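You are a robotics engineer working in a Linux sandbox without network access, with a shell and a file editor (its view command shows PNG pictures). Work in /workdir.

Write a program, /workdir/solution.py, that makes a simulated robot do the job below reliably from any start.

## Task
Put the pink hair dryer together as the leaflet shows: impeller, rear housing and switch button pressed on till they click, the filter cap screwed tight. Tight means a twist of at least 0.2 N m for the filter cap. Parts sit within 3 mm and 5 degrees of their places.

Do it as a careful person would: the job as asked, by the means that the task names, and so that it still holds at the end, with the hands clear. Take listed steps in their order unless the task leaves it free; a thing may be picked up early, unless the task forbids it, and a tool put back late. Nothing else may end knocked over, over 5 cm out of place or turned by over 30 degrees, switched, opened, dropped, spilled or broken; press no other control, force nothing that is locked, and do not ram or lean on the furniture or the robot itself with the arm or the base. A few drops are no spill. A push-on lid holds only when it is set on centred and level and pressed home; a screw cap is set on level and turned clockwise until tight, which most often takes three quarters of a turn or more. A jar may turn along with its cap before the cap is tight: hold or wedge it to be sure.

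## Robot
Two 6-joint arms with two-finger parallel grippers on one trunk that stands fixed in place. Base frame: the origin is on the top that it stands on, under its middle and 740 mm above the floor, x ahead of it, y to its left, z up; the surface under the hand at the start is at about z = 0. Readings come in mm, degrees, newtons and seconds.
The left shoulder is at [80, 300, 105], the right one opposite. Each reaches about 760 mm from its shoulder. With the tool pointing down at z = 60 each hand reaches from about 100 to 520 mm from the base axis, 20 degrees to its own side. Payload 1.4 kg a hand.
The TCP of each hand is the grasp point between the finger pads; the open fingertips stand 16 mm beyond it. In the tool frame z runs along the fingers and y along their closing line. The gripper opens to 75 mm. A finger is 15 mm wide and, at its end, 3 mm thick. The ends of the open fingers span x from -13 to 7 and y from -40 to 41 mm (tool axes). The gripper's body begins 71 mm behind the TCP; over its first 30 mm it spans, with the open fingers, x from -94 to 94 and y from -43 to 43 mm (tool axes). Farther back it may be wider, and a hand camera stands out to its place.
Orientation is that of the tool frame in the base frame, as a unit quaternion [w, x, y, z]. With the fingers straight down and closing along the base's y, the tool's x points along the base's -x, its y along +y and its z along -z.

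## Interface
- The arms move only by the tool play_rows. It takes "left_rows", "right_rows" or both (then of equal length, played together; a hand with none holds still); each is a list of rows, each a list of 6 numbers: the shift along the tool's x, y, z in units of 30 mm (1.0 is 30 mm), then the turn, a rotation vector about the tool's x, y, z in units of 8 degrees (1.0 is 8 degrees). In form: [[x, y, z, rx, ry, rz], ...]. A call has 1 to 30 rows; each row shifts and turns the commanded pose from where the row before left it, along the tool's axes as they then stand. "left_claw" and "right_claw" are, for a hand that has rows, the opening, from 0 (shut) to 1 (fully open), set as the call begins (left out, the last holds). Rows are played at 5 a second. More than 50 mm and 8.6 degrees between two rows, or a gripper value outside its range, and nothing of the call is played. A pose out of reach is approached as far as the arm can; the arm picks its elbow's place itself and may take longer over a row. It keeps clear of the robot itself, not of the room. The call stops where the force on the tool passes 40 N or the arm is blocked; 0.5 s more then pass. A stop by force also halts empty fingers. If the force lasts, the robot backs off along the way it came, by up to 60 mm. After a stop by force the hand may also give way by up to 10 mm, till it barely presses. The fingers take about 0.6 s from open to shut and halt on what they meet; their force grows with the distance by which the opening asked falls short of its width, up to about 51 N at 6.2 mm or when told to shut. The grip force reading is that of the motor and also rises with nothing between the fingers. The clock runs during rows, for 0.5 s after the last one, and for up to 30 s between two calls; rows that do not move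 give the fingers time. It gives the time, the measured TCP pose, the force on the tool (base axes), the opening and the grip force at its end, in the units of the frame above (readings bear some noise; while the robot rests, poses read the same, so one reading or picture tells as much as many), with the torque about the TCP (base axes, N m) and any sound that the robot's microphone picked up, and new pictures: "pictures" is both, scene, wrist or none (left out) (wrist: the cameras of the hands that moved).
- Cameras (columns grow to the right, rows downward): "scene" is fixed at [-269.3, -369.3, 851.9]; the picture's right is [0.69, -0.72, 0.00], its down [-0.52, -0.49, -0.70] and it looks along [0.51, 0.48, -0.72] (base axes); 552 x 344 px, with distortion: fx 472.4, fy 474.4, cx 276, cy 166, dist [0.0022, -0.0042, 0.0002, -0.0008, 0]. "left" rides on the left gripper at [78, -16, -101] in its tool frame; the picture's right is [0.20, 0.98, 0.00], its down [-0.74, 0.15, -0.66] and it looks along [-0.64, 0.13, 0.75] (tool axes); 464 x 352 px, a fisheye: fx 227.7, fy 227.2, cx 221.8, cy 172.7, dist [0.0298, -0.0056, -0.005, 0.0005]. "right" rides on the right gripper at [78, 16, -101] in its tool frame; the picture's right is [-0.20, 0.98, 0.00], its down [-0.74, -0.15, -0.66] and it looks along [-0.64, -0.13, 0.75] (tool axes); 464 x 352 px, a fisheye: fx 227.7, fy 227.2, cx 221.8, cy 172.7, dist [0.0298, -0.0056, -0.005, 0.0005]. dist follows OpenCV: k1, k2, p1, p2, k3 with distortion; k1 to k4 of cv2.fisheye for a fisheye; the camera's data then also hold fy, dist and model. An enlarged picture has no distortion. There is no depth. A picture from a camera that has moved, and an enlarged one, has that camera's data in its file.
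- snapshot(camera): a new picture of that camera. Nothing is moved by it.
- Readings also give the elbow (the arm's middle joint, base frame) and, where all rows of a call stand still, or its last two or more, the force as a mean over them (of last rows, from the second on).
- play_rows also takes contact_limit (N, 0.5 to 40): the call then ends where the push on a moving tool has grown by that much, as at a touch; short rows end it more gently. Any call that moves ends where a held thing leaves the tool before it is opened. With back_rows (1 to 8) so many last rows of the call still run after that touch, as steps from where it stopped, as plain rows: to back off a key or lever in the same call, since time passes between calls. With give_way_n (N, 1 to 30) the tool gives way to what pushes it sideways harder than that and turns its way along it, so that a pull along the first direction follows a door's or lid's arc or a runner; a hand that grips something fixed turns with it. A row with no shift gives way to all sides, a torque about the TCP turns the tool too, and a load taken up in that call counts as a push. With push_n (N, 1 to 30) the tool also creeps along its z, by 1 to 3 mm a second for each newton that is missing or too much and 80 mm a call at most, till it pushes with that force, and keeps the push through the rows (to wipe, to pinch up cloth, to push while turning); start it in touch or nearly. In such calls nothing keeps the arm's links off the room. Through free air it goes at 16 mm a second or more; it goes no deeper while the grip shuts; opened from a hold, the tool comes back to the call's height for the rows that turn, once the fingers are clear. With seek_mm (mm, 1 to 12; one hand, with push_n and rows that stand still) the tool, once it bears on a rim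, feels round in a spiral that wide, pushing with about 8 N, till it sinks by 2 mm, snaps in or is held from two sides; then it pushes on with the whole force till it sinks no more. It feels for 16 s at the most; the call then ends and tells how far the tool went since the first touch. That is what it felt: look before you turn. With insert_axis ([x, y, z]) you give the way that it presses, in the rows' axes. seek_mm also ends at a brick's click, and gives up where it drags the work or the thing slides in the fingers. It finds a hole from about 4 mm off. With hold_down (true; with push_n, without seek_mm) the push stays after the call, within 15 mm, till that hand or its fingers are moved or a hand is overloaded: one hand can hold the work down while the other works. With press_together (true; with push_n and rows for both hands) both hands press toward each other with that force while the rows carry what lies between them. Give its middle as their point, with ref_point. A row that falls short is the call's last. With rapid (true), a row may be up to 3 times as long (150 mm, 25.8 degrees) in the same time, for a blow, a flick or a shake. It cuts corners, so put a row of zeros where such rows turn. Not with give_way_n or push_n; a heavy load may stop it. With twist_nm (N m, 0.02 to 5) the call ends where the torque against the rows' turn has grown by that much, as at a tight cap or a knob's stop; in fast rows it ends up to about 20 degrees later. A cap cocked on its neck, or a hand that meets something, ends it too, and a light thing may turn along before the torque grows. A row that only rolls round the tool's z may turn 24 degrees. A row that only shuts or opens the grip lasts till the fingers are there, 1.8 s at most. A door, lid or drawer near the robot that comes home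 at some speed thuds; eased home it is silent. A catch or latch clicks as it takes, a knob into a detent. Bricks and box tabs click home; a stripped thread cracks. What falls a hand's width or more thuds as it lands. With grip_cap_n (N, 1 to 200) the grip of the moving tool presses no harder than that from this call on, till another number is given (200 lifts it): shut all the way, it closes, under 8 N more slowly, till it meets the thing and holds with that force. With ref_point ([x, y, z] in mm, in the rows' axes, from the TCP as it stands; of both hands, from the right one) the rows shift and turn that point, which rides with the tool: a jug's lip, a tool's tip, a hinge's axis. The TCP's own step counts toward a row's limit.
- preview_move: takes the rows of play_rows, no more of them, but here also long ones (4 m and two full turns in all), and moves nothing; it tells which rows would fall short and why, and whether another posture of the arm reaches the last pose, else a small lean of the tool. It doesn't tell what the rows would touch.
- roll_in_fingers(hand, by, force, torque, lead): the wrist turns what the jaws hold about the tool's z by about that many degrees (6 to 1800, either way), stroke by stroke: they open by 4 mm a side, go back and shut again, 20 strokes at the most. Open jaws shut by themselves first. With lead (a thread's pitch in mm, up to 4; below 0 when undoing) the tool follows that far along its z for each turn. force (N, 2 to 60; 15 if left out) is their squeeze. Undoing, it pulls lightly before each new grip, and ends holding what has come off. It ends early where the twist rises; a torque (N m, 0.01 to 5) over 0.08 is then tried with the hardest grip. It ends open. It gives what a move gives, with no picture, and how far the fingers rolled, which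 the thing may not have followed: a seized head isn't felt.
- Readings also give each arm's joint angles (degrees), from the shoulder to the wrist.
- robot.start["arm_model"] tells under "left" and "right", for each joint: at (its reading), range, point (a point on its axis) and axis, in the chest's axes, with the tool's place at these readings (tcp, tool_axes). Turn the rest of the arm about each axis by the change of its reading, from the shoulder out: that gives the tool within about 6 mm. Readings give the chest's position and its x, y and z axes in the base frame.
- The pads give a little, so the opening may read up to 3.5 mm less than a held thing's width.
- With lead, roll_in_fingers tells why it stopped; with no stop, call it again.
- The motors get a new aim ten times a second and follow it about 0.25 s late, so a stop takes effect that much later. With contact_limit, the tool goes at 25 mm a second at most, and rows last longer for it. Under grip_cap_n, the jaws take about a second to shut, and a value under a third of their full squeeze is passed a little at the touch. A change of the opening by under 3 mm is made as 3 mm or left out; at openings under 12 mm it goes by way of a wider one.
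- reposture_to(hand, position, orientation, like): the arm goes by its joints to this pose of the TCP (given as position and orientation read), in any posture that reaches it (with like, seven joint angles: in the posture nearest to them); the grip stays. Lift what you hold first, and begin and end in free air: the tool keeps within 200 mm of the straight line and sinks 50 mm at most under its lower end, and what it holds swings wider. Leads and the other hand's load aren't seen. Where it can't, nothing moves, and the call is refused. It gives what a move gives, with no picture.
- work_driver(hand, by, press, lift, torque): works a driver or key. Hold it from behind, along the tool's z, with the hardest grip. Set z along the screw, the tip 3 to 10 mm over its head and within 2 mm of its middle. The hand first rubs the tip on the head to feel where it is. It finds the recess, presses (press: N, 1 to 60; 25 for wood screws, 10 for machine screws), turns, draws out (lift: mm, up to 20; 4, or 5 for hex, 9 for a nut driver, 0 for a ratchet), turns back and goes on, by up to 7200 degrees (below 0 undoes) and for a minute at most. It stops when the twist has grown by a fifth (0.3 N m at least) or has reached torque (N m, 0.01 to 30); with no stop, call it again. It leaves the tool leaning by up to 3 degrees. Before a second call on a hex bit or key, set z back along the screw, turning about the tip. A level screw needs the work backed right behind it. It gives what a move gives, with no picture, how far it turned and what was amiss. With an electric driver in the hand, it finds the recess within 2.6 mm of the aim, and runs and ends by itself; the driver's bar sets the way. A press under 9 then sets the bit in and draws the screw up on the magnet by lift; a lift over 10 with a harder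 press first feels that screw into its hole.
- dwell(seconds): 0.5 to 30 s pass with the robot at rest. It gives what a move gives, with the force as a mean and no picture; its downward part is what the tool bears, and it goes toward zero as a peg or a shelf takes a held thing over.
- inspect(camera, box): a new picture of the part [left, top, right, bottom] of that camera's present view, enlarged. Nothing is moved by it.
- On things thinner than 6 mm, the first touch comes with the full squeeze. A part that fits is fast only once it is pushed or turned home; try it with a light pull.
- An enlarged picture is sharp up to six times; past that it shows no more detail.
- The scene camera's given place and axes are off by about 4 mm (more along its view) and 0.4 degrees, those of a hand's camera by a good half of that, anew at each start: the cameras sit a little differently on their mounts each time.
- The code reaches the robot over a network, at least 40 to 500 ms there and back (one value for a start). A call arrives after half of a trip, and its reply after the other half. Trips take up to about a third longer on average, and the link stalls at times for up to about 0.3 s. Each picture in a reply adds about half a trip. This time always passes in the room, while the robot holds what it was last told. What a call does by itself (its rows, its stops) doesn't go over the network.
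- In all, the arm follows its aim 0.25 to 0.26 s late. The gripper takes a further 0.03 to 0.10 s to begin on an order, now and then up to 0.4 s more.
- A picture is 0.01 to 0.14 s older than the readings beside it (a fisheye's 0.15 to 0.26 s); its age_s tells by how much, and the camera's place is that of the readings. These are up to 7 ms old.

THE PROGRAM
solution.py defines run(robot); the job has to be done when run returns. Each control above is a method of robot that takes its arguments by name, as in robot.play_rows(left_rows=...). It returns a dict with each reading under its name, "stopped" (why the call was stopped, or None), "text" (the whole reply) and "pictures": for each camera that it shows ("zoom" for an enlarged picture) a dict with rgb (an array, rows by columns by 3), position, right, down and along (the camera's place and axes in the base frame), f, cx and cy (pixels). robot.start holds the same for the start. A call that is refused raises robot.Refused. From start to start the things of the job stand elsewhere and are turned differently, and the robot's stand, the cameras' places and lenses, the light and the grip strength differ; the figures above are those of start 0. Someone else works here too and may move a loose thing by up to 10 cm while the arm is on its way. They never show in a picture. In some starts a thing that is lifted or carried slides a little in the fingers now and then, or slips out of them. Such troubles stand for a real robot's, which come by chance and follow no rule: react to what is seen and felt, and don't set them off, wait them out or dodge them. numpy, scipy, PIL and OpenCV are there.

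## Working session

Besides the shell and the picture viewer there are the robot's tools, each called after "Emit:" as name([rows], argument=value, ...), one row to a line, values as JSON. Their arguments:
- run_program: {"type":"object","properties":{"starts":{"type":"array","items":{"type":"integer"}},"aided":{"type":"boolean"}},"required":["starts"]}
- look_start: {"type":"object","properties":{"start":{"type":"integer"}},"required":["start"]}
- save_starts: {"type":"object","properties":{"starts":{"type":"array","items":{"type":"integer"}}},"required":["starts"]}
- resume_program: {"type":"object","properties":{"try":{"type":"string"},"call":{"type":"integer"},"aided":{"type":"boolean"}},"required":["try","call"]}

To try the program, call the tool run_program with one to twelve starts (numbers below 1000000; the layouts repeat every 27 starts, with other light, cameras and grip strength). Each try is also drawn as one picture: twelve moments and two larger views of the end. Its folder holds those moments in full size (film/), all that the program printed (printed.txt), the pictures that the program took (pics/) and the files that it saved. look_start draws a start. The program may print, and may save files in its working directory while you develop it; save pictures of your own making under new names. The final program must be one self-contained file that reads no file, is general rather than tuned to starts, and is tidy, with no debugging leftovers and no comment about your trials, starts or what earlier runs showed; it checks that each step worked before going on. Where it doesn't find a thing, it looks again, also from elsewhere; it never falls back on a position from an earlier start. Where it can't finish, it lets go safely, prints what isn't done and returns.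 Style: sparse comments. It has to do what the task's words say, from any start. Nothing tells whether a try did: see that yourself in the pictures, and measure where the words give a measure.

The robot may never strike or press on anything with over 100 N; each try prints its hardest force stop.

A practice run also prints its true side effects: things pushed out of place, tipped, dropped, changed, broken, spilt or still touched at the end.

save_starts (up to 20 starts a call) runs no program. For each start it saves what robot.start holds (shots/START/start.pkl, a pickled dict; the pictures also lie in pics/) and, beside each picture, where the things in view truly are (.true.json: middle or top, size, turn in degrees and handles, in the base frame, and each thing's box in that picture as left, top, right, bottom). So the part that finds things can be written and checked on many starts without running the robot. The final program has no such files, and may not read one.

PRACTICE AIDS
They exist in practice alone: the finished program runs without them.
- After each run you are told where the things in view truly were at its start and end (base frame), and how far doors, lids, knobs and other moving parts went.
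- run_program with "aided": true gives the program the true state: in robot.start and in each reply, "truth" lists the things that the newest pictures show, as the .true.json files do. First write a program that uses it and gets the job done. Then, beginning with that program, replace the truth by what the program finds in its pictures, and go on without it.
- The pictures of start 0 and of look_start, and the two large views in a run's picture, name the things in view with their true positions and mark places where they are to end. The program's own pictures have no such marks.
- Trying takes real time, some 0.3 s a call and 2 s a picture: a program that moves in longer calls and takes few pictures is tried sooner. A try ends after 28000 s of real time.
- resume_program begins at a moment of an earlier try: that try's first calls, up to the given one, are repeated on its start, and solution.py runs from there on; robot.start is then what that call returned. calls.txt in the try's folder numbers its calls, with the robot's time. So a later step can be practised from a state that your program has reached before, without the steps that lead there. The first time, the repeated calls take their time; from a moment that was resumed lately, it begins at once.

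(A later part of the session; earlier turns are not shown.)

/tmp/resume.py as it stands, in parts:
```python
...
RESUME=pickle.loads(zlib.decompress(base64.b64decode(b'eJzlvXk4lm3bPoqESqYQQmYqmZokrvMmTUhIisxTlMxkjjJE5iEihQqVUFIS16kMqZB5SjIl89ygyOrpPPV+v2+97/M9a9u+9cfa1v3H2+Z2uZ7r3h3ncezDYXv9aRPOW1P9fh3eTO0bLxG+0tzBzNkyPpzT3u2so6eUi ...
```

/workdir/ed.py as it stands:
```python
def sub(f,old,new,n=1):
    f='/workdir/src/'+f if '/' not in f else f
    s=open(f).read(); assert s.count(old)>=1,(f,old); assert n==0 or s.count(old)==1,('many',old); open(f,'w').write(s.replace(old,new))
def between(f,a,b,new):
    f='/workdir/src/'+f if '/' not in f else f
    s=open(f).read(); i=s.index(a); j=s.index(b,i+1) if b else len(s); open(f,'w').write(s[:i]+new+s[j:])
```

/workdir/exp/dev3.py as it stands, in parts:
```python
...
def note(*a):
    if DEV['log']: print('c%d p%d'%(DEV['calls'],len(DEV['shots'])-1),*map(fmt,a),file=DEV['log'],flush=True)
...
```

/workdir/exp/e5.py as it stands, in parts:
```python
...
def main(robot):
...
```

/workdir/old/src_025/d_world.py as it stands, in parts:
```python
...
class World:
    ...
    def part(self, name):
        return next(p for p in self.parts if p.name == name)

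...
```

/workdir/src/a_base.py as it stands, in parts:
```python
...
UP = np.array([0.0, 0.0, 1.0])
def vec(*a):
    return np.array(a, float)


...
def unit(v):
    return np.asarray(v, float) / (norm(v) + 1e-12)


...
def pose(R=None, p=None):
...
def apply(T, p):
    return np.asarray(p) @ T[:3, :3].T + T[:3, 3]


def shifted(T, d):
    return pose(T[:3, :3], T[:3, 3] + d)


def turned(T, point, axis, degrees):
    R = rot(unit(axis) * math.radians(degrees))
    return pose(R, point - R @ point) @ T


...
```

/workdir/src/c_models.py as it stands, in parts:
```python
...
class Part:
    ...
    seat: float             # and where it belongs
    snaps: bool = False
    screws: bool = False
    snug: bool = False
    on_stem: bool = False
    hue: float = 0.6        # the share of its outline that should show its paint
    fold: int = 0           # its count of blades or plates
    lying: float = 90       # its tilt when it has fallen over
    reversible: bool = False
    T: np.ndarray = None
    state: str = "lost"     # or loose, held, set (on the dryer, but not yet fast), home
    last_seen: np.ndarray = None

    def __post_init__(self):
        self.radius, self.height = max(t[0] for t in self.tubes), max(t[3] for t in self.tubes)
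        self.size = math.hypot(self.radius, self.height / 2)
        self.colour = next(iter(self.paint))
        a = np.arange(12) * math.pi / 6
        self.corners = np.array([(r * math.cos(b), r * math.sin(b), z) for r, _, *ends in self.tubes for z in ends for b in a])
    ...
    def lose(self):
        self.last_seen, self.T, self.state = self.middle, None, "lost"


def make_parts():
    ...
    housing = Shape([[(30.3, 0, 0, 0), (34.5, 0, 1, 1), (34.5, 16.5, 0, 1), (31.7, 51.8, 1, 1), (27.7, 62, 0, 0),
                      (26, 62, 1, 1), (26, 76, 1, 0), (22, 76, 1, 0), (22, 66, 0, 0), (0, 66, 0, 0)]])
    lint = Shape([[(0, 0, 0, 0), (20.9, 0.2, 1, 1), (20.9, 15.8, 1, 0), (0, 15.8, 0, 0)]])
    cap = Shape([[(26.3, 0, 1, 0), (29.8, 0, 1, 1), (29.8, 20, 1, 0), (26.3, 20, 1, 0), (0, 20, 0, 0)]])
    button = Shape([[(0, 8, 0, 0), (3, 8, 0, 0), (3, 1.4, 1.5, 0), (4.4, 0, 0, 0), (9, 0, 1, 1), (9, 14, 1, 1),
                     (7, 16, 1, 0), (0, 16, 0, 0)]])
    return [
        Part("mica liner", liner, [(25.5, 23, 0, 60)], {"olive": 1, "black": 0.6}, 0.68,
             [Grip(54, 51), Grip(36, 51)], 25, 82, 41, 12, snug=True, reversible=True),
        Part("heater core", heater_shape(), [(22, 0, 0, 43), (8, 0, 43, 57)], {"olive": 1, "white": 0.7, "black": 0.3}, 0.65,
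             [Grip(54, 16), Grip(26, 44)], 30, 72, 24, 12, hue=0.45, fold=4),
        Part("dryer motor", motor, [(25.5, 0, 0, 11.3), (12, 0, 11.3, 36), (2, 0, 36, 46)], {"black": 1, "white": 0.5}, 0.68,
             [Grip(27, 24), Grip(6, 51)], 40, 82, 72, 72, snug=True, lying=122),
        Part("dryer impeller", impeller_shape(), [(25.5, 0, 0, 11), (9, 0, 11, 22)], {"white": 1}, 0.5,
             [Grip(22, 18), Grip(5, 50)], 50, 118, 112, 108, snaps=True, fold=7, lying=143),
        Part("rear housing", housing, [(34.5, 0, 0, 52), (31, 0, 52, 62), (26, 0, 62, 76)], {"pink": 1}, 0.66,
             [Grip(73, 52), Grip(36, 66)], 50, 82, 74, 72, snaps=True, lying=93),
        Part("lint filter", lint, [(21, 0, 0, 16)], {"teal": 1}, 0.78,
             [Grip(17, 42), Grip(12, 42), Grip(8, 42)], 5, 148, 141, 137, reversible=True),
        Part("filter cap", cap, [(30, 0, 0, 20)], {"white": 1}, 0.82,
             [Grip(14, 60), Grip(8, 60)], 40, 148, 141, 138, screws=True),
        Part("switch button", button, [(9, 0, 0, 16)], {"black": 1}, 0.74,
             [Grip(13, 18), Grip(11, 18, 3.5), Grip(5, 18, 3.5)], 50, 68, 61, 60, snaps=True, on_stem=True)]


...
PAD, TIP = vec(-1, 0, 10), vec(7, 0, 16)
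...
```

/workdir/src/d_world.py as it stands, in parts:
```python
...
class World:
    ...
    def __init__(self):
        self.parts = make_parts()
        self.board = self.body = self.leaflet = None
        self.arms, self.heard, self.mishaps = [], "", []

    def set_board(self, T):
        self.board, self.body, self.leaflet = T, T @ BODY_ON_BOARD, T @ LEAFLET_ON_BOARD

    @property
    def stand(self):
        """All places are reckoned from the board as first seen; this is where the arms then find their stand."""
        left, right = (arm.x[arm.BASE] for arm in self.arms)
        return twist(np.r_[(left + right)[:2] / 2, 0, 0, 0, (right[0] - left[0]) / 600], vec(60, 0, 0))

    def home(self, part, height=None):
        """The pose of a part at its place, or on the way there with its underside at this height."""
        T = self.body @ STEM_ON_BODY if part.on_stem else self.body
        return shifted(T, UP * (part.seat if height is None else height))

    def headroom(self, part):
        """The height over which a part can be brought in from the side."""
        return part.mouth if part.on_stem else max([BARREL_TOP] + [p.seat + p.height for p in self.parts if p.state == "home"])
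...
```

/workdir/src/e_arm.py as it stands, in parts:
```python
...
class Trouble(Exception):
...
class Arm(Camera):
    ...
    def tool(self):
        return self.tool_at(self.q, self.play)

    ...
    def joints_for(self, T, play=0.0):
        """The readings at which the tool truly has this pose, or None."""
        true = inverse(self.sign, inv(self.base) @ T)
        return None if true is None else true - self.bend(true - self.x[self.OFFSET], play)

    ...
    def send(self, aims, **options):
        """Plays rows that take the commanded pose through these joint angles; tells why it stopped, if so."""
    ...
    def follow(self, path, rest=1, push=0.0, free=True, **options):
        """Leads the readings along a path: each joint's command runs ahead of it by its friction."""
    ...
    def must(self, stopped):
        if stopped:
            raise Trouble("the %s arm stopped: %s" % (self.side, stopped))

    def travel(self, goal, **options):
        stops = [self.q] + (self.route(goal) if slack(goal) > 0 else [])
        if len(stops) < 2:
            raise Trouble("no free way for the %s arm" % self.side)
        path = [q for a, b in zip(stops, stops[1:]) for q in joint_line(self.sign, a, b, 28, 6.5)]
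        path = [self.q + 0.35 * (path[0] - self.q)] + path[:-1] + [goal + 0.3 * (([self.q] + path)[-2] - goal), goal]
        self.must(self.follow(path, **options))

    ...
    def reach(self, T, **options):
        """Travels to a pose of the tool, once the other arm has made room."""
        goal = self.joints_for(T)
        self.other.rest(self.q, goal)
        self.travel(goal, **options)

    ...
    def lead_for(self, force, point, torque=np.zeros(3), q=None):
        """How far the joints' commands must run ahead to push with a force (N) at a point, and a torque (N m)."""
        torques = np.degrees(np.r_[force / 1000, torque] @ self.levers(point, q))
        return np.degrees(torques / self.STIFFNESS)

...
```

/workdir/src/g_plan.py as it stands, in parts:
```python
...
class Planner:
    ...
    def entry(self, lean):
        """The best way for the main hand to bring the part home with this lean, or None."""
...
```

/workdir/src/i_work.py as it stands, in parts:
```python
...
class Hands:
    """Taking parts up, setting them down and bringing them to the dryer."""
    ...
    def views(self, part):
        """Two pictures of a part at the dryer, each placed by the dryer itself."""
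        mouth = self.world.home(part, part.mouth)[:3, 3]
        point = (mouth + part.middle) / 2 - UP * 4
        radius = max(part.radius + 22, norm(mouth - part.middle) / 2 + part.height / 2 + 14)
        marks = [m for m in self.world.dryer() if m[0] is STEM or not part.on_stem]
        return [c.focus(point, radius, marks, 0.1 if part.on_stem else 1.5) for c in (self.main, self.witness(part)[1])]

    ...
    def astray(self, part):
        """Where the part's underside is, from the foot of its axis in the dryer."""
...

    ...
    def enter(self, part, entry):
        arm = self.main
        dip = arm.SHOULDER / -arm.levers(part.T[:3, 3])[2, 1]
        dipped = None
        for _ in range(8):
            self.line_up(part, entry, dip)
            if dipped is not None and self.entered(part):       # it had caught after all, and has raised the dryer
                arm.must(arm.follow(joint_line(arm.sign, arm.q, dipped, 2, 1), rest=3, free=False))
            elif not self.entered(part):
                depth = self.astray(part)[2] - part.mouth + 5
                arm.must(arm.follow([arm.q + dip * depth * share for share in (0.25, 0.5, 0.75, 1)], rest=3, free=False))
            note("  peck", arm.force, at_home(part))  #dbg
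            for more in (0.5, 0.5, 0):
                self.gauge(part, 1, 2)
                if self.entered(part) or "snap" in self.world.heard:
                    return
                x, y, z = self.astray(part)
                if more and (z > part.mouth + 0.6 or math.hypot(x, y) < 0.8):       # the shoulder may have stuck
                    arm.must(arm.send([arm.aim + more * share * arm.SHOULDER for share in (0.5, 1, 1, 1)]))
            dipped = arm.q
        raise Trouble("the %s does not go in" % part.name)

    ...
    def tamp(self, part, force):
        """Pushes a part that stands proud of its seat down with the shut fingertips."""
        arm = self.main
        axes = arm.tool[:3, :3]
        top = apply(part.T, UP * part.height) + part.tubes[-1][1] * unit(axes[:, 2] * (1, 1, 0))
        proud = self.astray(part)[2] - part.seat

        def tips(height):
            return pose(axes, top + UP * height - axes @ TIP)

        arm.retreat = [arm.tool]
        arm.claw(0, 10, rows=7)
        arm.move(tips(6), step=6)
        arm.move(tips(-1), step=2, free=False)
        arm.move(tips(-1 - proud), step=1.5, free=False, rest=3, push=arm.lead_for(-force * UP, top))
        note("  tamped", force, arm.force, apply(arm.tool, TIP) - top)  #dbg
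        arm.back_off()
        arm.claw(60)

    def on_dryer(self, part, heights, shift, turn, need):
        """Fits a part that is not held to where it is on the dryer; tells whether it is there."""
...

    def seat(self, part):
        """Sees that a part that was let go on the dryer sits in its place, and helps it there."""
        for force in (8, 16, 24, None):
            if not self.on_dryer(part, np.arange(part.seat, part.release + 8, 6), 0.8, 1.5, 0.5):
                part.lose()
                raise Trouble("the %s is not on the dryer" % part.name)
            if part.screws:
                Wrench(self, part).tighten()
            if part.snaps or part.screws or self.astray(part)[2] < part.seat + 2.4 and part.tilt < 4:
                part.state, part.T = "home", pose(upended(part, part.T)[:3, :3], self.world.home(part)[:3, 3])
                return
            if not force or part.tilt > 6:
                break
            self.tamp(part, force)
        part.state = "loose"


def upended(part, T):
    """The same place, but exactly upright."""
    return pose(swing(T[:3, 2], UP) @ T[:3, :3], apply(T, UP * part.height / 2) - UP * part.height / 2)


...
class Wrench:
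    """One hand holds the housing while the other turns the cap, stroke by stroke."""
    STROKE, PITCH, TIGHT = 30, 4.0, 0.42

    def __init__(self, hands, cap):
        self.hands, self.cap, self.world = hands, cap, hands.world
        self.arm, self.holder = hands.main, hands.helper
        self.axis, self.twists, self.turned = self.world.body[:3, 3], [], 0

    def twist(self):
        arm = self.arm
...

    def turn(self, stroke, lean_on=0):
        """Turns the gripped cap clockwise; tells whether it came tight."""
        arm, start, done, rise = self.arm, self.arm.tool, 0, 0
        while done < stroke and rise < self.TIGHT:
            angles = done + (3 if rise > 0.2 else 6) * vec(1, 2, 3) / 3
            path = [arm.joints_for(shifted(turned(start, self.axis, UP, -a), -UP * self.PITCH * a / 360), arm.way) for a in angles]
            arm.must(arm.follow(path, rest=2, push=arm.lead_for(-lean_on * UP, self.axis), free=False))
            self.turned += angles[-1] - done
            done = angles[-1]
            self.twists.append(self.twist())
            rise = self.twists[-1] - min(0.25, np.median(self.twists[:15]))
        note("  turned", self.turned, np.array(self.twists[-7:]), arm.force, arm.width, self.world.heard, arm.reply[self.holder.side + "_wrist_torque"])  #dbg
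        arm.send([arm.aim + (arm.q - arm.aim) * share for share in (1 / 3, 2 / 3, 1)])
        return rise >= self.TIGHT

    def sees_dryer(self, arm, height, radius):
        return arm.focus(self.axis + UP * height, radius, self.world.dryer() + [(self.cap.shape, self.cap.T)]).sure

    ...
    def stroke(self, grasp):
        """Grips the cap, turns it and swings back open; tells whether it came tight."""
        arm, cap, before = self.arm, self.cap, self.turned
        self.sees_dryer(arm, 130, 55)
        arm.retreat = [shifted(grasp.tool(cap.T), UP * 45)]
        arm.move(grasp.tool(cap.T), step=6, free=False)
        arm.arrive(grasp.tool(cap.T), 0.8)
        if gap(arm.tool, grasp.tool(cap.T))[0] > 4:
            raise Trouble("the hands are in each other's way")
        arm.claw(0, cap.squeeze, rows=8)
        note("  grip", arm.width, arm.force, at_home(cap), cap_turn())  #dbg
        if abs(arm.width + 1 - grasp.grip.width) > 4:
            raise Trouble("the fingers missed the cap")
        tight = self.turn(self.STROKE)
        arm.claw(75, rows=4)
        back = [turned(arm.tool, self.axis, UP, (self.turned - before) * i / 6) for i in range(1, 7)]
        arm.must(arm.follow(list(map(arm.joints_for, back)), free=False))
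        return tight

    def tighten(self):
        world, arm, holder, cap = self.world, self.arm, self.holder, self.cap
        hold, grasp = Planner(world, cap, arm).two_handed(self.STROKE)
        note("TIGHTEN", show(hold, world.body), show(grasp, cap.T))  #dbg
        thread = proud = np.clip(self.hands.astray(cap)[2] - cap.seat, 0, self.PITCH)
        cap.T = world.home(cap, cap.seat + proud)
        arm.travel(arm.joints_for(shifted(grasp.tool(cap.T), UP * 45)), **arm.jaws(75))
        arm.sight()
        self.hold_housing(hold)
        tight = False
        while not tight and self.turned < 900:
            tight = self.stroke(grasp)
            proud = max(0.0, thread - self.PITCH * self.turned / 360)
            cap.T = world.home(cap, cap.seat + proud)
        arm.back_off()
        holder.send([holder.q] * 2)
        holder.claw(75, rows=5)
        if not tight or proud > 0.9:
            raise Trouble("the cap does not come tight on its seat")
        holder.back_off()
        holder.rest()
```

View /workdir/runs/026_start64/film.png

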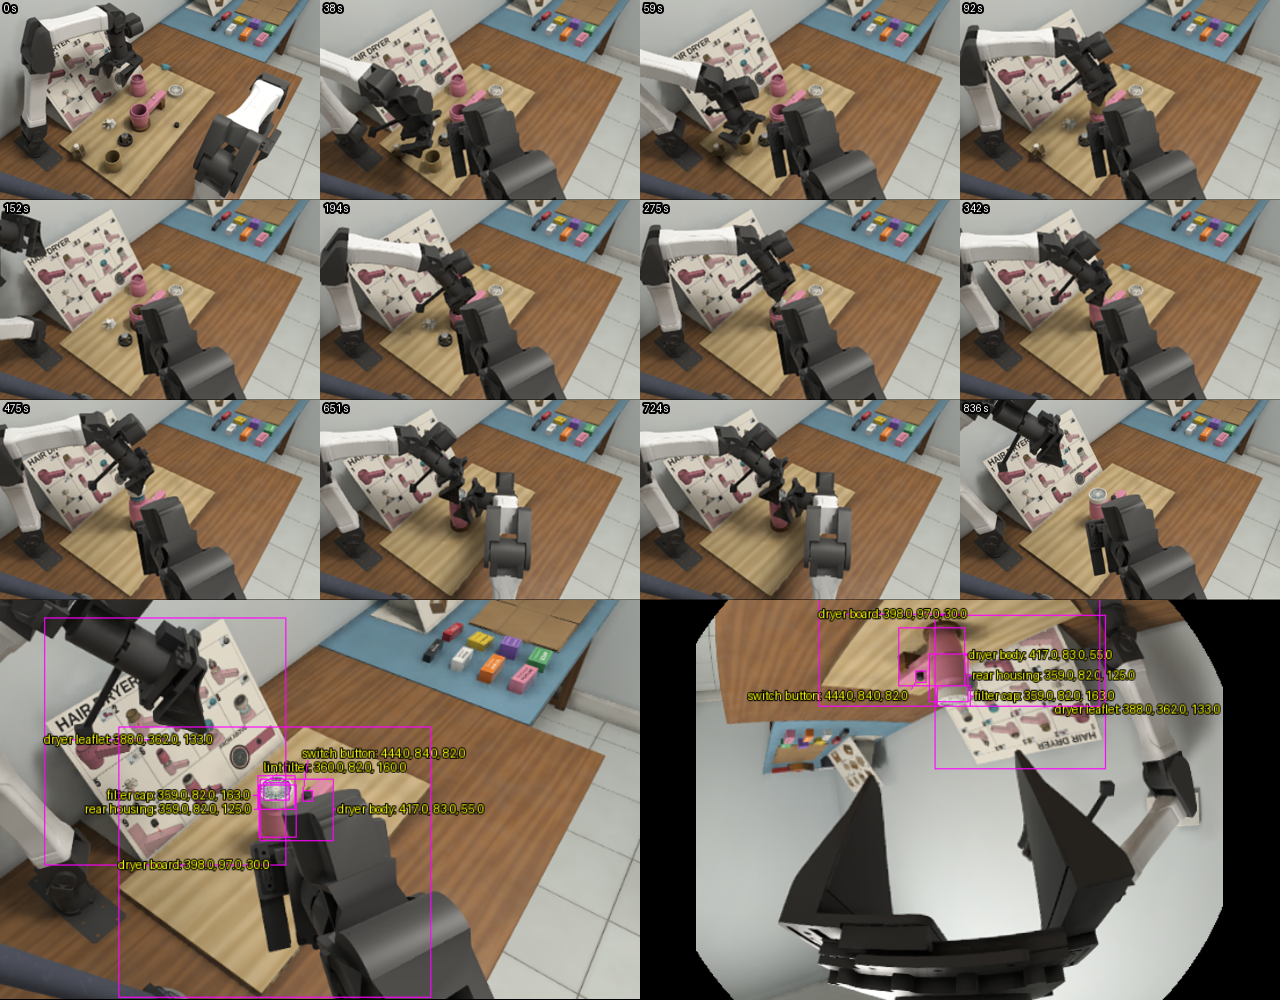

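```bash
cd /workdir && grep -H "!!" runs/*/log.txt | grep -v "snap$\|left the tool" | sed 's/the commanded pose.*one//' | cut -c1-170 | tail -40; grep -h "turned" runs/02[456]_*/log.txt | awk '$4>=318' | cut -d' ' -f5- | cut -c1-120 | head -60
```

```text
runs/016_start9/log.txt:c668 p240   !! stopped in row 5 (right hand): the arm was blocked; 
runs/016_start9/log.txt:c740 p263   !! stopped in row 5 (right hand): the arm was blocked; 
runs/019_start10/log.txt:c13 p6   !! stopped in row 4 (left hand): the arm was blocked; 
runs/019_start10/log.txt:c14 p6   !! stopped in row 5 (left hand): the arm was blocked; 
runs/019_start10/log.txt:c17 p7   !! stopped in row 4 (left hand): the arm was blocked; 
runs/019_start3/log.txt:c851 p452   !! stopped in row 7 (left hand): the arm was blocked (forearm on something outside); 
runs/019_start3/log.txt:c852 p452   !! stopped in row 5 (left hand): the arm was blocked; 
runs/019_start3/log.txt:c853 p452   !! stopped in row 6 (left hand): the arm was blocked; 
runs/022_start25/log.txt:c678 p298   !! stopped in row 7 (left hand): the force on the tool passed its limit at 45 N (the readings are from after the stop); 
runs/022_start25/log.txt:c684 p301   !! stopped in row 5 (left hand): the force on the tool passed its limit at 42 N (the readings are from after the stop); 
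runs/022_start25/log.txt:c707 p309   !! None thud
runs/024_start32/log.txt:c364 p214   !! stopped in row 1 (left hand): the force on the tool passed its limit at 40 N (the readings are from after the stop); 
runs/024_start45/log.txt:c373 p182   !! stopped in row 5 (left hand): the force on the tool passed its limit at 40 N (the readings are from after the stop); 
runs/024_start45/log.txt:c680 p251   !! stopped in row 9 (left hand): the arm was blocked (hand on the other arm); 
runs/025_start68/log.txt:c470 p227   !! None pop
runs/026_start64/log.txt:c668 p237   !! None pop
turned 330.00 [0.12 0.10 0.22 0.30 0.39 0.42 0.44] [-3.55 -1.25 -1.44] 58.40  (-0.04 0.15 -0.16)
turned 336.00 [0.10 0.22 0.30 0.39 0.42 0.44 0.71] [-3.71 -1.93 -0.14] 58.60  (-0.05 0.12 -0.40)
turned 330.00 [0.19 0.24 0.32 0.35 0.41 0.43 0.43] [2.58 -1.65 1.46] 58.50  (0.03 0.01 -0.29)
turned 336.00 [0.24 0.32 0.35 0.41 0.43 0.43 0.61] [2.98 -1.18 1.42] 58.10  (-0.02 -0.15 -0.37)
turned 330.00 [0.17 0.27 0.31 0.35 0.42 0.42 0.41] [-4.75 -1.41 -0.01] 58.30  (-0.10 0.27 -0.20)
turned 336.00 [0.27 0.31 0.35 0.42 0.42 0.41 1.08] [-3.97 -2.23 -3.06] 58.50  (-0.06 0.33 -0.77)
turned 330.00 [0.09 0.10 0.22 0.29 0.35 0.42 0.41] [0.69 -2.39 1.78] 58.40  (-0.02 -0.10 -0.22)
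turned 339.00 [0.22 0.29 0.35 0.42 0.41 0.52 0.94] [3.72 -2.32 2.10] 58.70  (-0.03 -0.40 -0.69)
turned 330.00 [0.12 0.12 0.23 0.26 0.34 0.41 0.42] [-4.99 -1.53 0.08] 58.20  (-0.03 0.24 -0.30)
turned 339.00 [0.23 0.26 0.34 0.41 0.42 0.45 0.87] [-4.39 -2.42 -2.55] 58.40  (-0.06 0.25 -0.62)
turned 330.00 [0.09 0.16 0.20 0.28 0.35 0.40 0.44] [-3.61 -1.34 -0.09] 58.50  (-0.01 0.13 -0.33)
turned 339.00 [0.20 0.28 0.35 0.40 0.44 0.43 0.98] [-3.49 -2.46 0.12] 58.20  (-0.06 0.31 -0.68)
turned 330.00 [0.09 0.10 0.15 0.30 0.35 0.36 0.45] [3.60 -0.30 1.71] 58.60  (0.02 -0.12 -0.19)
turned 342.00 [0.30 0.35 0.36 0.45 0.43 0.53 0.85] [3.52 -1.03 2.16] 58.30  (0.00 -0.25 -0.60)
turned 330.00 [0.15 0.20 0.31 0.32 0.37 0.39 0.42] [3.50 -0.18 0.93] 58.20  (-0.06 -0.06 -0.36)
turned 339.00 [0.31 0.32 0.37 0.39 0.42 0.46 0.94] [5.25 -1.45 2.16] 58.80  (0.03 -0.32 -0.76)
turned 330.00 [0.16 0.22 0.30 0.36 0.42 0.45 0.45] [-2.93 -0.97 -0.09] 58.40  (0.03 0.00 -0.34)
turned 336.00 [0.22 0.30 0.36 0.42 0.45 0.45 0.71] [-2.93 -1.67 -0.34] 58.40  (-0.05 0.19 -0.58)
turned 330.00 [0.18 0.25 0.36 0.34 0.42 0.41 0.38] [3.17 -1.51 1.02] 58.30  (0.01 -0.11 -0.20)
turned 336.00 [0.25 0.36 0.34 0.42 0.41 0.38 0.85] [3.59 -2.22 2.55] 58.30  (0.13 -0.20 -0.62)
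turned 330.00 [0.12 0.17 0.17 0.29 0.33 0.41 0.39] [-4.53 -0.95 -0.26] 58.50  (-0.12 0.27 -0.19)
turned 339.00 [0.17 0.29 0.33 0.41 0.39 0.51 0.80] [-4.06 -1.91 0.08] 58.50  (-0.05 0.14 -0.47)
turned 330.00 [0.09 0.11 0.21 0.29 0.39 0.41 0.44] [-2.96 -1.09 -1.32] 58.00  (-0.03 0.15 -0.29)
turned 342.00 [0.29 0.39 0.41 0.44 0.45 0.50 0.66] [-3.59 -2.32 -0.54] 58.50  (-0.06 0.24 -0.38)
turned 330.00 [0.11 0.07 0.21 0.27 0.33 0.37 0.45] [2.77 -0.99 1.14] 58.20  (0.01 -0.03 -0.34)
turned 342.00 [0.27 0.33 0.37 0.45 0.45 0.50 0.84] [3.12 -1.68 1.74] 58.60  (0.11 -0.17 -0.60)
turned 330.00 [0.08 0.08 0.18 0.28 0.34 0.31 0.40] [-2.10 -3.70 -0.14] 58.20  (-0.02 -0.02 -0.31)
turned 342.00 [0.28 0.34 0.31 0.40 0.47 0.46 0.75] [3.46 -1.77 1.58] 58.20  (0.00 -0.11 -0.53)
turned 330.00 [0.19 0.28 0.36 0.40 0.42 0.45 0.45] [3.52 -0.14 1.34] 58.30  (-0.02 -0.09 -0.20)
turned 336.00 [0.28 0.36 0.40 0.42 0.45 0.45 0.77] [3.74 -1.70 2.51] 58.60  (0.02 0.00 -0.50)
turned 330.00 [0.14 0.15 0.25 0.28 0.39 0.39 0.45] [-3.88 -0.87 0.03] 58.20 popsnap (-0.06 -0.04 -0.33)
turned 336.00 [0.15 0.25 0.28 0.39 0.39 0.45 0.73] [-4.35 -1.34 -1.54] 58.60 popsnap (-0.07 0.14 -0.40)
turned 330.00 [0.09 0.17 0.25 0.30 0.37 0.45 0.41] [-3.65 -1.23 -1.91] 58.20  (-0.07 0.12 -0.33)
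turned 336.00 [0.17 0.25 0.30 0.37 0.45 0.41 0.66] [-3.83 -2.79 -0.01] 58.50  (-0.05 0.29 -0.43)
turned 330.00 [0.15 0.21 0.30 0.37 0.41 0.44 0.45] [4.22 -0.91 1.12] 58.30  (-0.07 -0.16 -0.42)
turned 336.00 [0.21 0.30 0.37 0.41 0.44 0.45 1.07] [5.18 -1.95 1.93] 58.50  (-0.04 -0.36 -0.84)
turned 330.00 [0.25 0.30 0.41 0.40 0.44 0.44 0.67] [-3.93 -2.16 -1.20] 58.60  (-0.08 0.15 -0.55)
turned 330.00 [0.13 0.24 0.35 0.33 0.39 0.45 0.45] [3.81 -0.54 1.15] 58.20  (0.00 -0.06 -0.27)
turned 336.00 [0.24 0.35 0.33 0.39 0.45 0.45 0.76] [4.62 -0.88 1.94] 58.50  (0.07 -0.25 -0.51)
turned 330.00 [0.10 0.22 0.34 0.35 0.38 0.39 0.43] [2.33 -1.68 1.68] 58.30  (-0.01 -0.04 -0.25)
turned 336.00 [0.22 0.34 0.35 0.38 0.39 0.43 0.63] [2.99 -1.96 1.42] 58.30  (-0.03 -0.20 -0.36)
turned 330.00 [0.15 0.09 0.16 0.26 0.36 0.42 0.41] [2.30 -0.64 3.38] 58.50  (0.00 -0.04 -0.30)
turned 339.00 [0.16 0.26 0.36 0.42 0.41 0.46 0.54] [3.28 -1.70 2.57] 58.30  (-0.02 -0.18 -0.28)
turned 330.00 [0.09 0.15 0.23 0.29 0.35 0.42 0.44] [3.19 -1.18 0.22] 58.10  (0.04 -0.09 -0.23)
turned 336.00 [0.15 0.23 0.29 0.35 0.42 0.44 0.58] [3.33 -1.57 1.93] 58.60  (-0.06 -0.27 -0.32)
turned 330.00 [0.13 0.13 0.23 0.30 0.37 0.39 0.39] [-3.83 -1.71 -0.06] 58.40  (-0.05 0.07 -0.23)
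turned 339.00 [0.23 0.30 0.37 0.39 0.39 0.42 0.72] [-3.88 -2.38 -0.19] 58.60  (-0.05 0.15 -0.46)
turned 330.00 [0.22 0.30 0.34 0.39 0.45 0.45 0.52] [-4.25 -0.40 0.35] 58.40  (0.05 0.19 -0.32)
turned 336.00 [0.30 0.34 0.39 0.45 0.45 0.52 1.18] [-4.63 -1.45 -0.17] 58.60  (-0.16 0.11 -0.86)
turned 330.00 [0.16 0.25 0.35 0.37 0.40 0.47 0.45] [3.58 -0.26 0.61] 58.30  (-0.05 -0.03 -0.28)
turned 336.00 [0.25 0.35 0.37 0.40 0.47 0.45 0.95] [4.11 -1.41 0.97] 58.30  (0.02 -0.17 -0.68)
turned 330.00 [0.14 0.21 0.33 0.37 0.44 0.42 0.43] [-4.24 -1.67 0.16] 58.50  (-0.14 0.23 -0.31)
turned 336.00 [0.21 0.33 0.37 0.44 0.42 0.43 0.99] [-4.57 -3.11 -0.08] 58.10  (-0.19 0.44 -0.65)
turned 330.00 [0.16 0.12 0.21 0.29 0.35 0.38 0.44] [-3.88 -1.04 -0.18] 58.60  (-0.01 0.20 -0.17)
turned 339.00 [0.21 0.29 0.35 0.38 0.44 0.47 0.72] [-3.97 -1.74 0.24] 58.20  (-0.04 0.19 -0.43)
turned 330.00 [0.19 0.28 0.35 0.35 0.41 0.45 0.42] [3.00 -0.45 1.50] 58.30  (0.01 -0.06 -0.36)
turned 336.00 [0.28 0.35 0.35 0.41 0.45 0.42 0.93] [4.59 -1.85 2.57] 58.50  (0.00 -0.28 -0.61)
turned 330.00 [0.19 0.28 0.38 0.42 0.43 0.42 0.97] [-5.89 -1.07 0.06] 58.40  (-0.01 0.17 -0.79)
turned 330.00 [0.21 0.29 0.35 0.37 0.46 0.47 0.45] [-2.89 -2.50 -0.38] 58.50  (-0.09 0.04 -0.25)
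turned 336.00 [0.29 0.35 0.37 0.46 0.47 0.45 0.91] [-3.45 -2.86 -0.14] 58.20  (-0.05 0.19 -0.60)
```

```bash
cd /workdir; cat mkresume.py
```

```text
# mkresume.py RUN START CALL -> /tmp/resume.py (state at the checkpoint at that call)
import sys,pickle,base64,zlib
run,st,call=map(int,sys.argv[1:4]); d=pickle.load(open(f'/workdir/runs/{run:03d}_start{st}/shots.pkl','rb'))
p=[p for p in d['points'] if p[0]==call][-1]
open('/tmp/resume.py','w').write('import base64,zlib\nRESUME=pickle.loads(zlib.decompress(base64.b64decode(%r)))\n'%base64.b64encode(zlib.compress(pickle.dumps(p))))
```

```bash
cd /workdir && grep -B9 -A12 "None pop" runs/025_start68/log.txt | grep -v focus | cut -c1-200; grep -n "!!" runs/025_start68/log.txt | cut -c1-100; grep -n "holding\|grip \|turned" runs/025_start68/log.txt | head -8| cut -c1-200
```

```text
c464 p223   gauge 0.67 328.48 [0.02 -0.02 -0.02 0.00 -0.01 0.00] [1.70 -1.60 1.90] AT [-1.35 -0.50 151.2] [-0.98 0.27] TRUE [-2 0 150.0] t1 body t0
c465 p223   peck [-0.26 0.53 1.74] AT [-1.21 -2.02 147.3] [-0.53 -0.05] TRUE [-2 0 150.0] t1 body t0
c467 p225   gauge 0.67 327.02 [0.17 -0.05 -0.11 0.02 -0.08 -0.00] [-0.26 0.53 1.74] AT [-0.74 -0.58 147.3] [-0.65 -0.07] TRUE [-2 -1 146.0] t0 body t0
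c469 p227   gauge 0.67 327.09 [0.02 -0.04 -0.01 0.02 -0.02 0.01] [-0.26 0.53 1.74] AT [-0.60 -0.48 147.1] [-0.71 -0.07] TRUE [-2 0 146.0] t0 body t0
c470 p227   !! None pop
c472 p229   gauge 0.71 321.87 [-0.20 0.05 0.12 0.07 0.15 0.01] [-1.08 0.82 2.85] AT [0.30 0.06 142.2] [-0.17 -0.09] TRUE [-0 -1 141.0] t0 body t0
c473 p229   deep [1.92 0.40 6.66] AT [0.94 0.15 142.4] [-0.32 0.01] TRUE [-0 -1 141.0] t0 body t0
c478 p229   turned 30.00 [0.11 0.06 0.10 0.11 0.06] [-3.23 0.82 1.29] 58.50 pop (0.02 -0.02 0.01)
c480 p229   !! None snap
c481 p229 -- checkpoint t=534 cpu=82 real=1113
c483 p231   on dryer 0.86 AT [0.15 0.11 141.8] [-0.29 0.11] TRUE [-0 -1 141.0] t0 body t0
c483 p231 TIGHTEN right h88 lean75 world75 az56 open75 cost1.6 left h17 lean40 world40 az-31 open75 cost2.3
c485 p232    sight left 0.67 213.03 1.25 [0.58 0.49 -0.44 -0.05 0.05 0.38]
267:c279 p144   !! None snap
330:c337 p168   !! None snap
454:c470 p227   !! None pop
460:c480 p229   !! None snap
621:c731 p261   !! None snap
459:c478 p229   turned 30.00 [0.11 0.06 0.10 0.11 0.06] [-3.23 0.82 1.29] 58.50 pop (0.02 -0.02 0.01)
475:c495 p236   holding 67.40 [-2.10 -0.85 0.56] AT [0.00 0.00 141.8] [0.00 0.00]
479:c500 p237   grip 58.40 [1.70 0.11 0.75] AT [0.00 0.00 141.8] [0.00 0.00] cap yaw -178.0 housing 62.0
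480:c505 p237   turned 30.00 [0.13 0.12 0.12 0.10 0.09] [-4.17 -0.80 -0.33] 58.40 popsnap (-0.06 -0.08 -0.03)
489:c517 p238   grip 58.10 [0.76 0.31 0.27] AT [0.00 0.00 141.4] [0.00 0.00] cap yaw 152.0 housing 62.0
490:c522 p238   turned 60.00 [0.10 0.09 0.11 0.13 0.11 0.11 0.11] [-4.17 -0.78 -2.66] 58.10 popsnap (-0.10 -0.08 -0.06)
499:c535 p239   grip 58.40 [-0.97 0.33 -0.26] AT [0.00 0.00 141.1] [0.00 0.00] cap yaw 122.0 housing 62.0
500:c540 p239   turned 90.00 [0.11 0.11 0.14 0.11 0.10 0.09 0.10] [-4.11 -1.13 0.20] 58.40 popsnap (-0.01 0.19 -0.03)
```

```bash
cd /workdir && cat > e1.py <<'EOF'
from ed import *
between('i_work.py','''    def seat(self, part):''','''def upended(part, T):''','''    def sits(self, part):
        if not self.on_dryer(part, np.arange(part.seat, part.release + 8, 6), 0.8, 1.5, 0.5):
            part.lose()
            raise Trouble("the %s is not on the dryer" % part.name)
        return part.snaps or part.screws or self.astray(part)[2] < part.seat + 2.4 and part.tilt < 4

    def seat(self, part):
        """Sees that a part that was let go on the dryer sits in its place, and helps it there."""
        world, posture, sits = self.world, self.main.q, self.sits(part)
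        if part.screws:
            Wrench(self, part).tighten()
            if world.sprung:
                self.main.travel(posture)
                self.views(part)
        for force in (8, 18, 28):
            if (world.sprung or not sits) and part.tilt < 6:
                self.tamp(part, force)
                sits = self.sits(part)
        part.state = "home" if sits else "loose"
        if sits:
            part.T = pose(upended(part, part.T)[:3, :3], world.home(part)[:3, 3])


''')
sub('i_work.py','''        top = apply(part.T, UP * part.height) + part.tubes[-1][1] * unit(axes[:, 2] * (1, 1, 0))
''','''        radius, height = part.crown or (0, part.height)
        top = apply(part.T, UP * height) + radius * unit(axes[:, 2] * (1, 1, 0))
''')
sub('i_work.py','''        def tips(height):
            return pose(axes, top + UP * height - axes @ TIP)''','''        def tips(above):
            return pose(axes, top + UP * above - axes @ TIP)''')
sub('c_models.py','''    reversible: bool = False
''','''    reversible: bool = False
    crown: tuple = None     # (r, z) of the spot to push on, if not the middle of its top
''')
sub('c_models.py','snug=True, reversible=True),','snug=True, reversible=True, crown=(23, 60)),')
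sub('c_models.py','snaps=True, lying=93),','snaps=True, lying=93, crown=(0, 66)),')
sub('d_world.py','''    def home(self, part, height=None):''','''    @property
    def sprung(self):
        """Whether a catch was heard to spring open, and has not clicked shut since."""
        return self.heard.rfind("pop") > self.heard.rfind("snap")

    def home(self, part, height=None):''')
sub('i_work.py','STROKE, PITCH, TIGHT = 30, 4.0, 0.42','STROKE, PITCH, TIGHT = 30, 4.0, 0.27')
between('i_work.py','''    def turn(self, stroke, lean_on=0):''','''    def sees_dryer(''','''    def rise(self, count):
        """How far the last few twists all exceed that of the running thread."""
        return min(self.twists[-count:]) - min(0.25, np.median(self.twists[:15])) if self.twists else 0.0

    @property
    def tight(self):
        return self.rise(2) > self.TIGHT or self.rise(1) > 1.5 * self.TIGHT

    def turn(self, stroke, lean_on=0):
        """Turns the gripped cap clockwise, by a stroke or till it is tight."""
        arm, start, done = self.arm, self.arm.tool, 0
        while done < stroke and not self.tight:
            angles = done + (3 if self.rise(1) > 0.15 else 6) * vec(1, 2, 3) / 3
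            path = [arm.joints_for(shifted(turned(start, self.axis, UP, -a), -UP * self.PITCH * a / 360), arm.way) for a in angles]
            arm.must(arm.follow(path, rest=2, push=arm.lead_for(-lean_on * UP, self.axis), free=False))
            self.turned += angles[-1] - done
            done = angles[-1]
            self.twists.append(self.twist())
        note("  turned", self.turned, np.array(self.twists[-7:]), arm.force, arm.width, self.world.heard, arm.reply[self.holder.side + "_wrist_torque"])  #dbg
        arm.send([arm.aim + (arm.q - arm.aim) * share for share in (1 / 3, 2 / 3, 1)])

''')
sub('i_work.py','''        """Grips the cap, turns it and swings back open; tells whether it came tight."""''','''        """Grips the cap, turns it and swings back open."""''')
sub('i_work.py','''        tight = self.turn(self.STROKE)''','''        self.turn(self.STROKE)''')
sub('i_work.py','''free=False))
        return tight
''','''free=False))
''')
sub('i_work.py','''        tight = False
        while not tight and self.turned < 900:
            tight = self.stroke(grasp)''','''        while not self.tight and self.turned < 900:
            self.stroke(grasp)''')
sub('i_work.py','if not tight or proud','if not self.tight or proud')
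EOF
python e1.py; python mkresume.py 26 64 676; cat >> /tmp/resume.py <<'EOF'
RESUME[1]['parts'][6]['state']='set'
def _t(self):
    self.world.heard='pop'
Wrench.tighten=_t
_seat=Hands.seat
def _s(self,part):
    if part.screws:
        e=Planner(self.world,part,self.main).entry(31); self.main.reach(e.tool(self.world.home(part,173)))
    _seat(self,part)
Hands.seat=_s
EOF
./build.sh /tmp/resume.py
```

```text
2544 solution.py
```

Emit:
resume_program(try="026_start64", call=676, aided=true)

```text
start 64: the program ran to its end; ended at 903 s after 101 calls; force stops 0; side effects: none; picture: runs/027_start64/film.png
truly, at the start (base frame, mm): mica liner middle [173.0, 33.0, 44.0], turned -47.0 degrees; heater core middle [131.0, 158.0, 43.0], turned -98.0 degrees; dryer motor middle [269.0, 73.0, 37.0], turned 74.0 degrees; lint filter middle [680.0, 203.0, 17.0], turned 126.0 degrees; dryer impeller middle [286.0, 172.0, 25.0], turned 149.0 degrees; rear housing middle [485.0, 200.0, 52.0], turned -47.0 degrees; filter cap middle [571.0, 71.0, 24.0], turned -123.0 degrees; switch button middle [433.0, -32.0, 22.0], turned 3.0 degrees; dryer leaflet middle [388.0, 362.0, 133.0], turned 2.0 degrees; dryer body middle [416.0, 83.0, 55.0], turned 2.0 degrees; dryer board middle [398.0, 97.0, 30.0], turned 2.0 degrees
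truly, at the end (base frame, mm): lint filter middle [359.0, 82.0, 159.0], turned 99.0 degrees; rear housing middle [359.0, 81.0, 124.0], turned -67.0 degrees; filter cap middle [359.0, 81.0, 161.0], turned -115.0 degrees; switch button middle [443.0, 84.0, 82.0], turned -47.0 degrees; dryer body middle [416.0, 83.0, 55.0], turned 2.0 degrees; dryer leaflet middle [388.0, 362.0, 133.0], turned 2.0 degrees; dryer board middle [398.0, 97.0, 30.0], turned 2.0 degrees
The hair dryer is put together.
```

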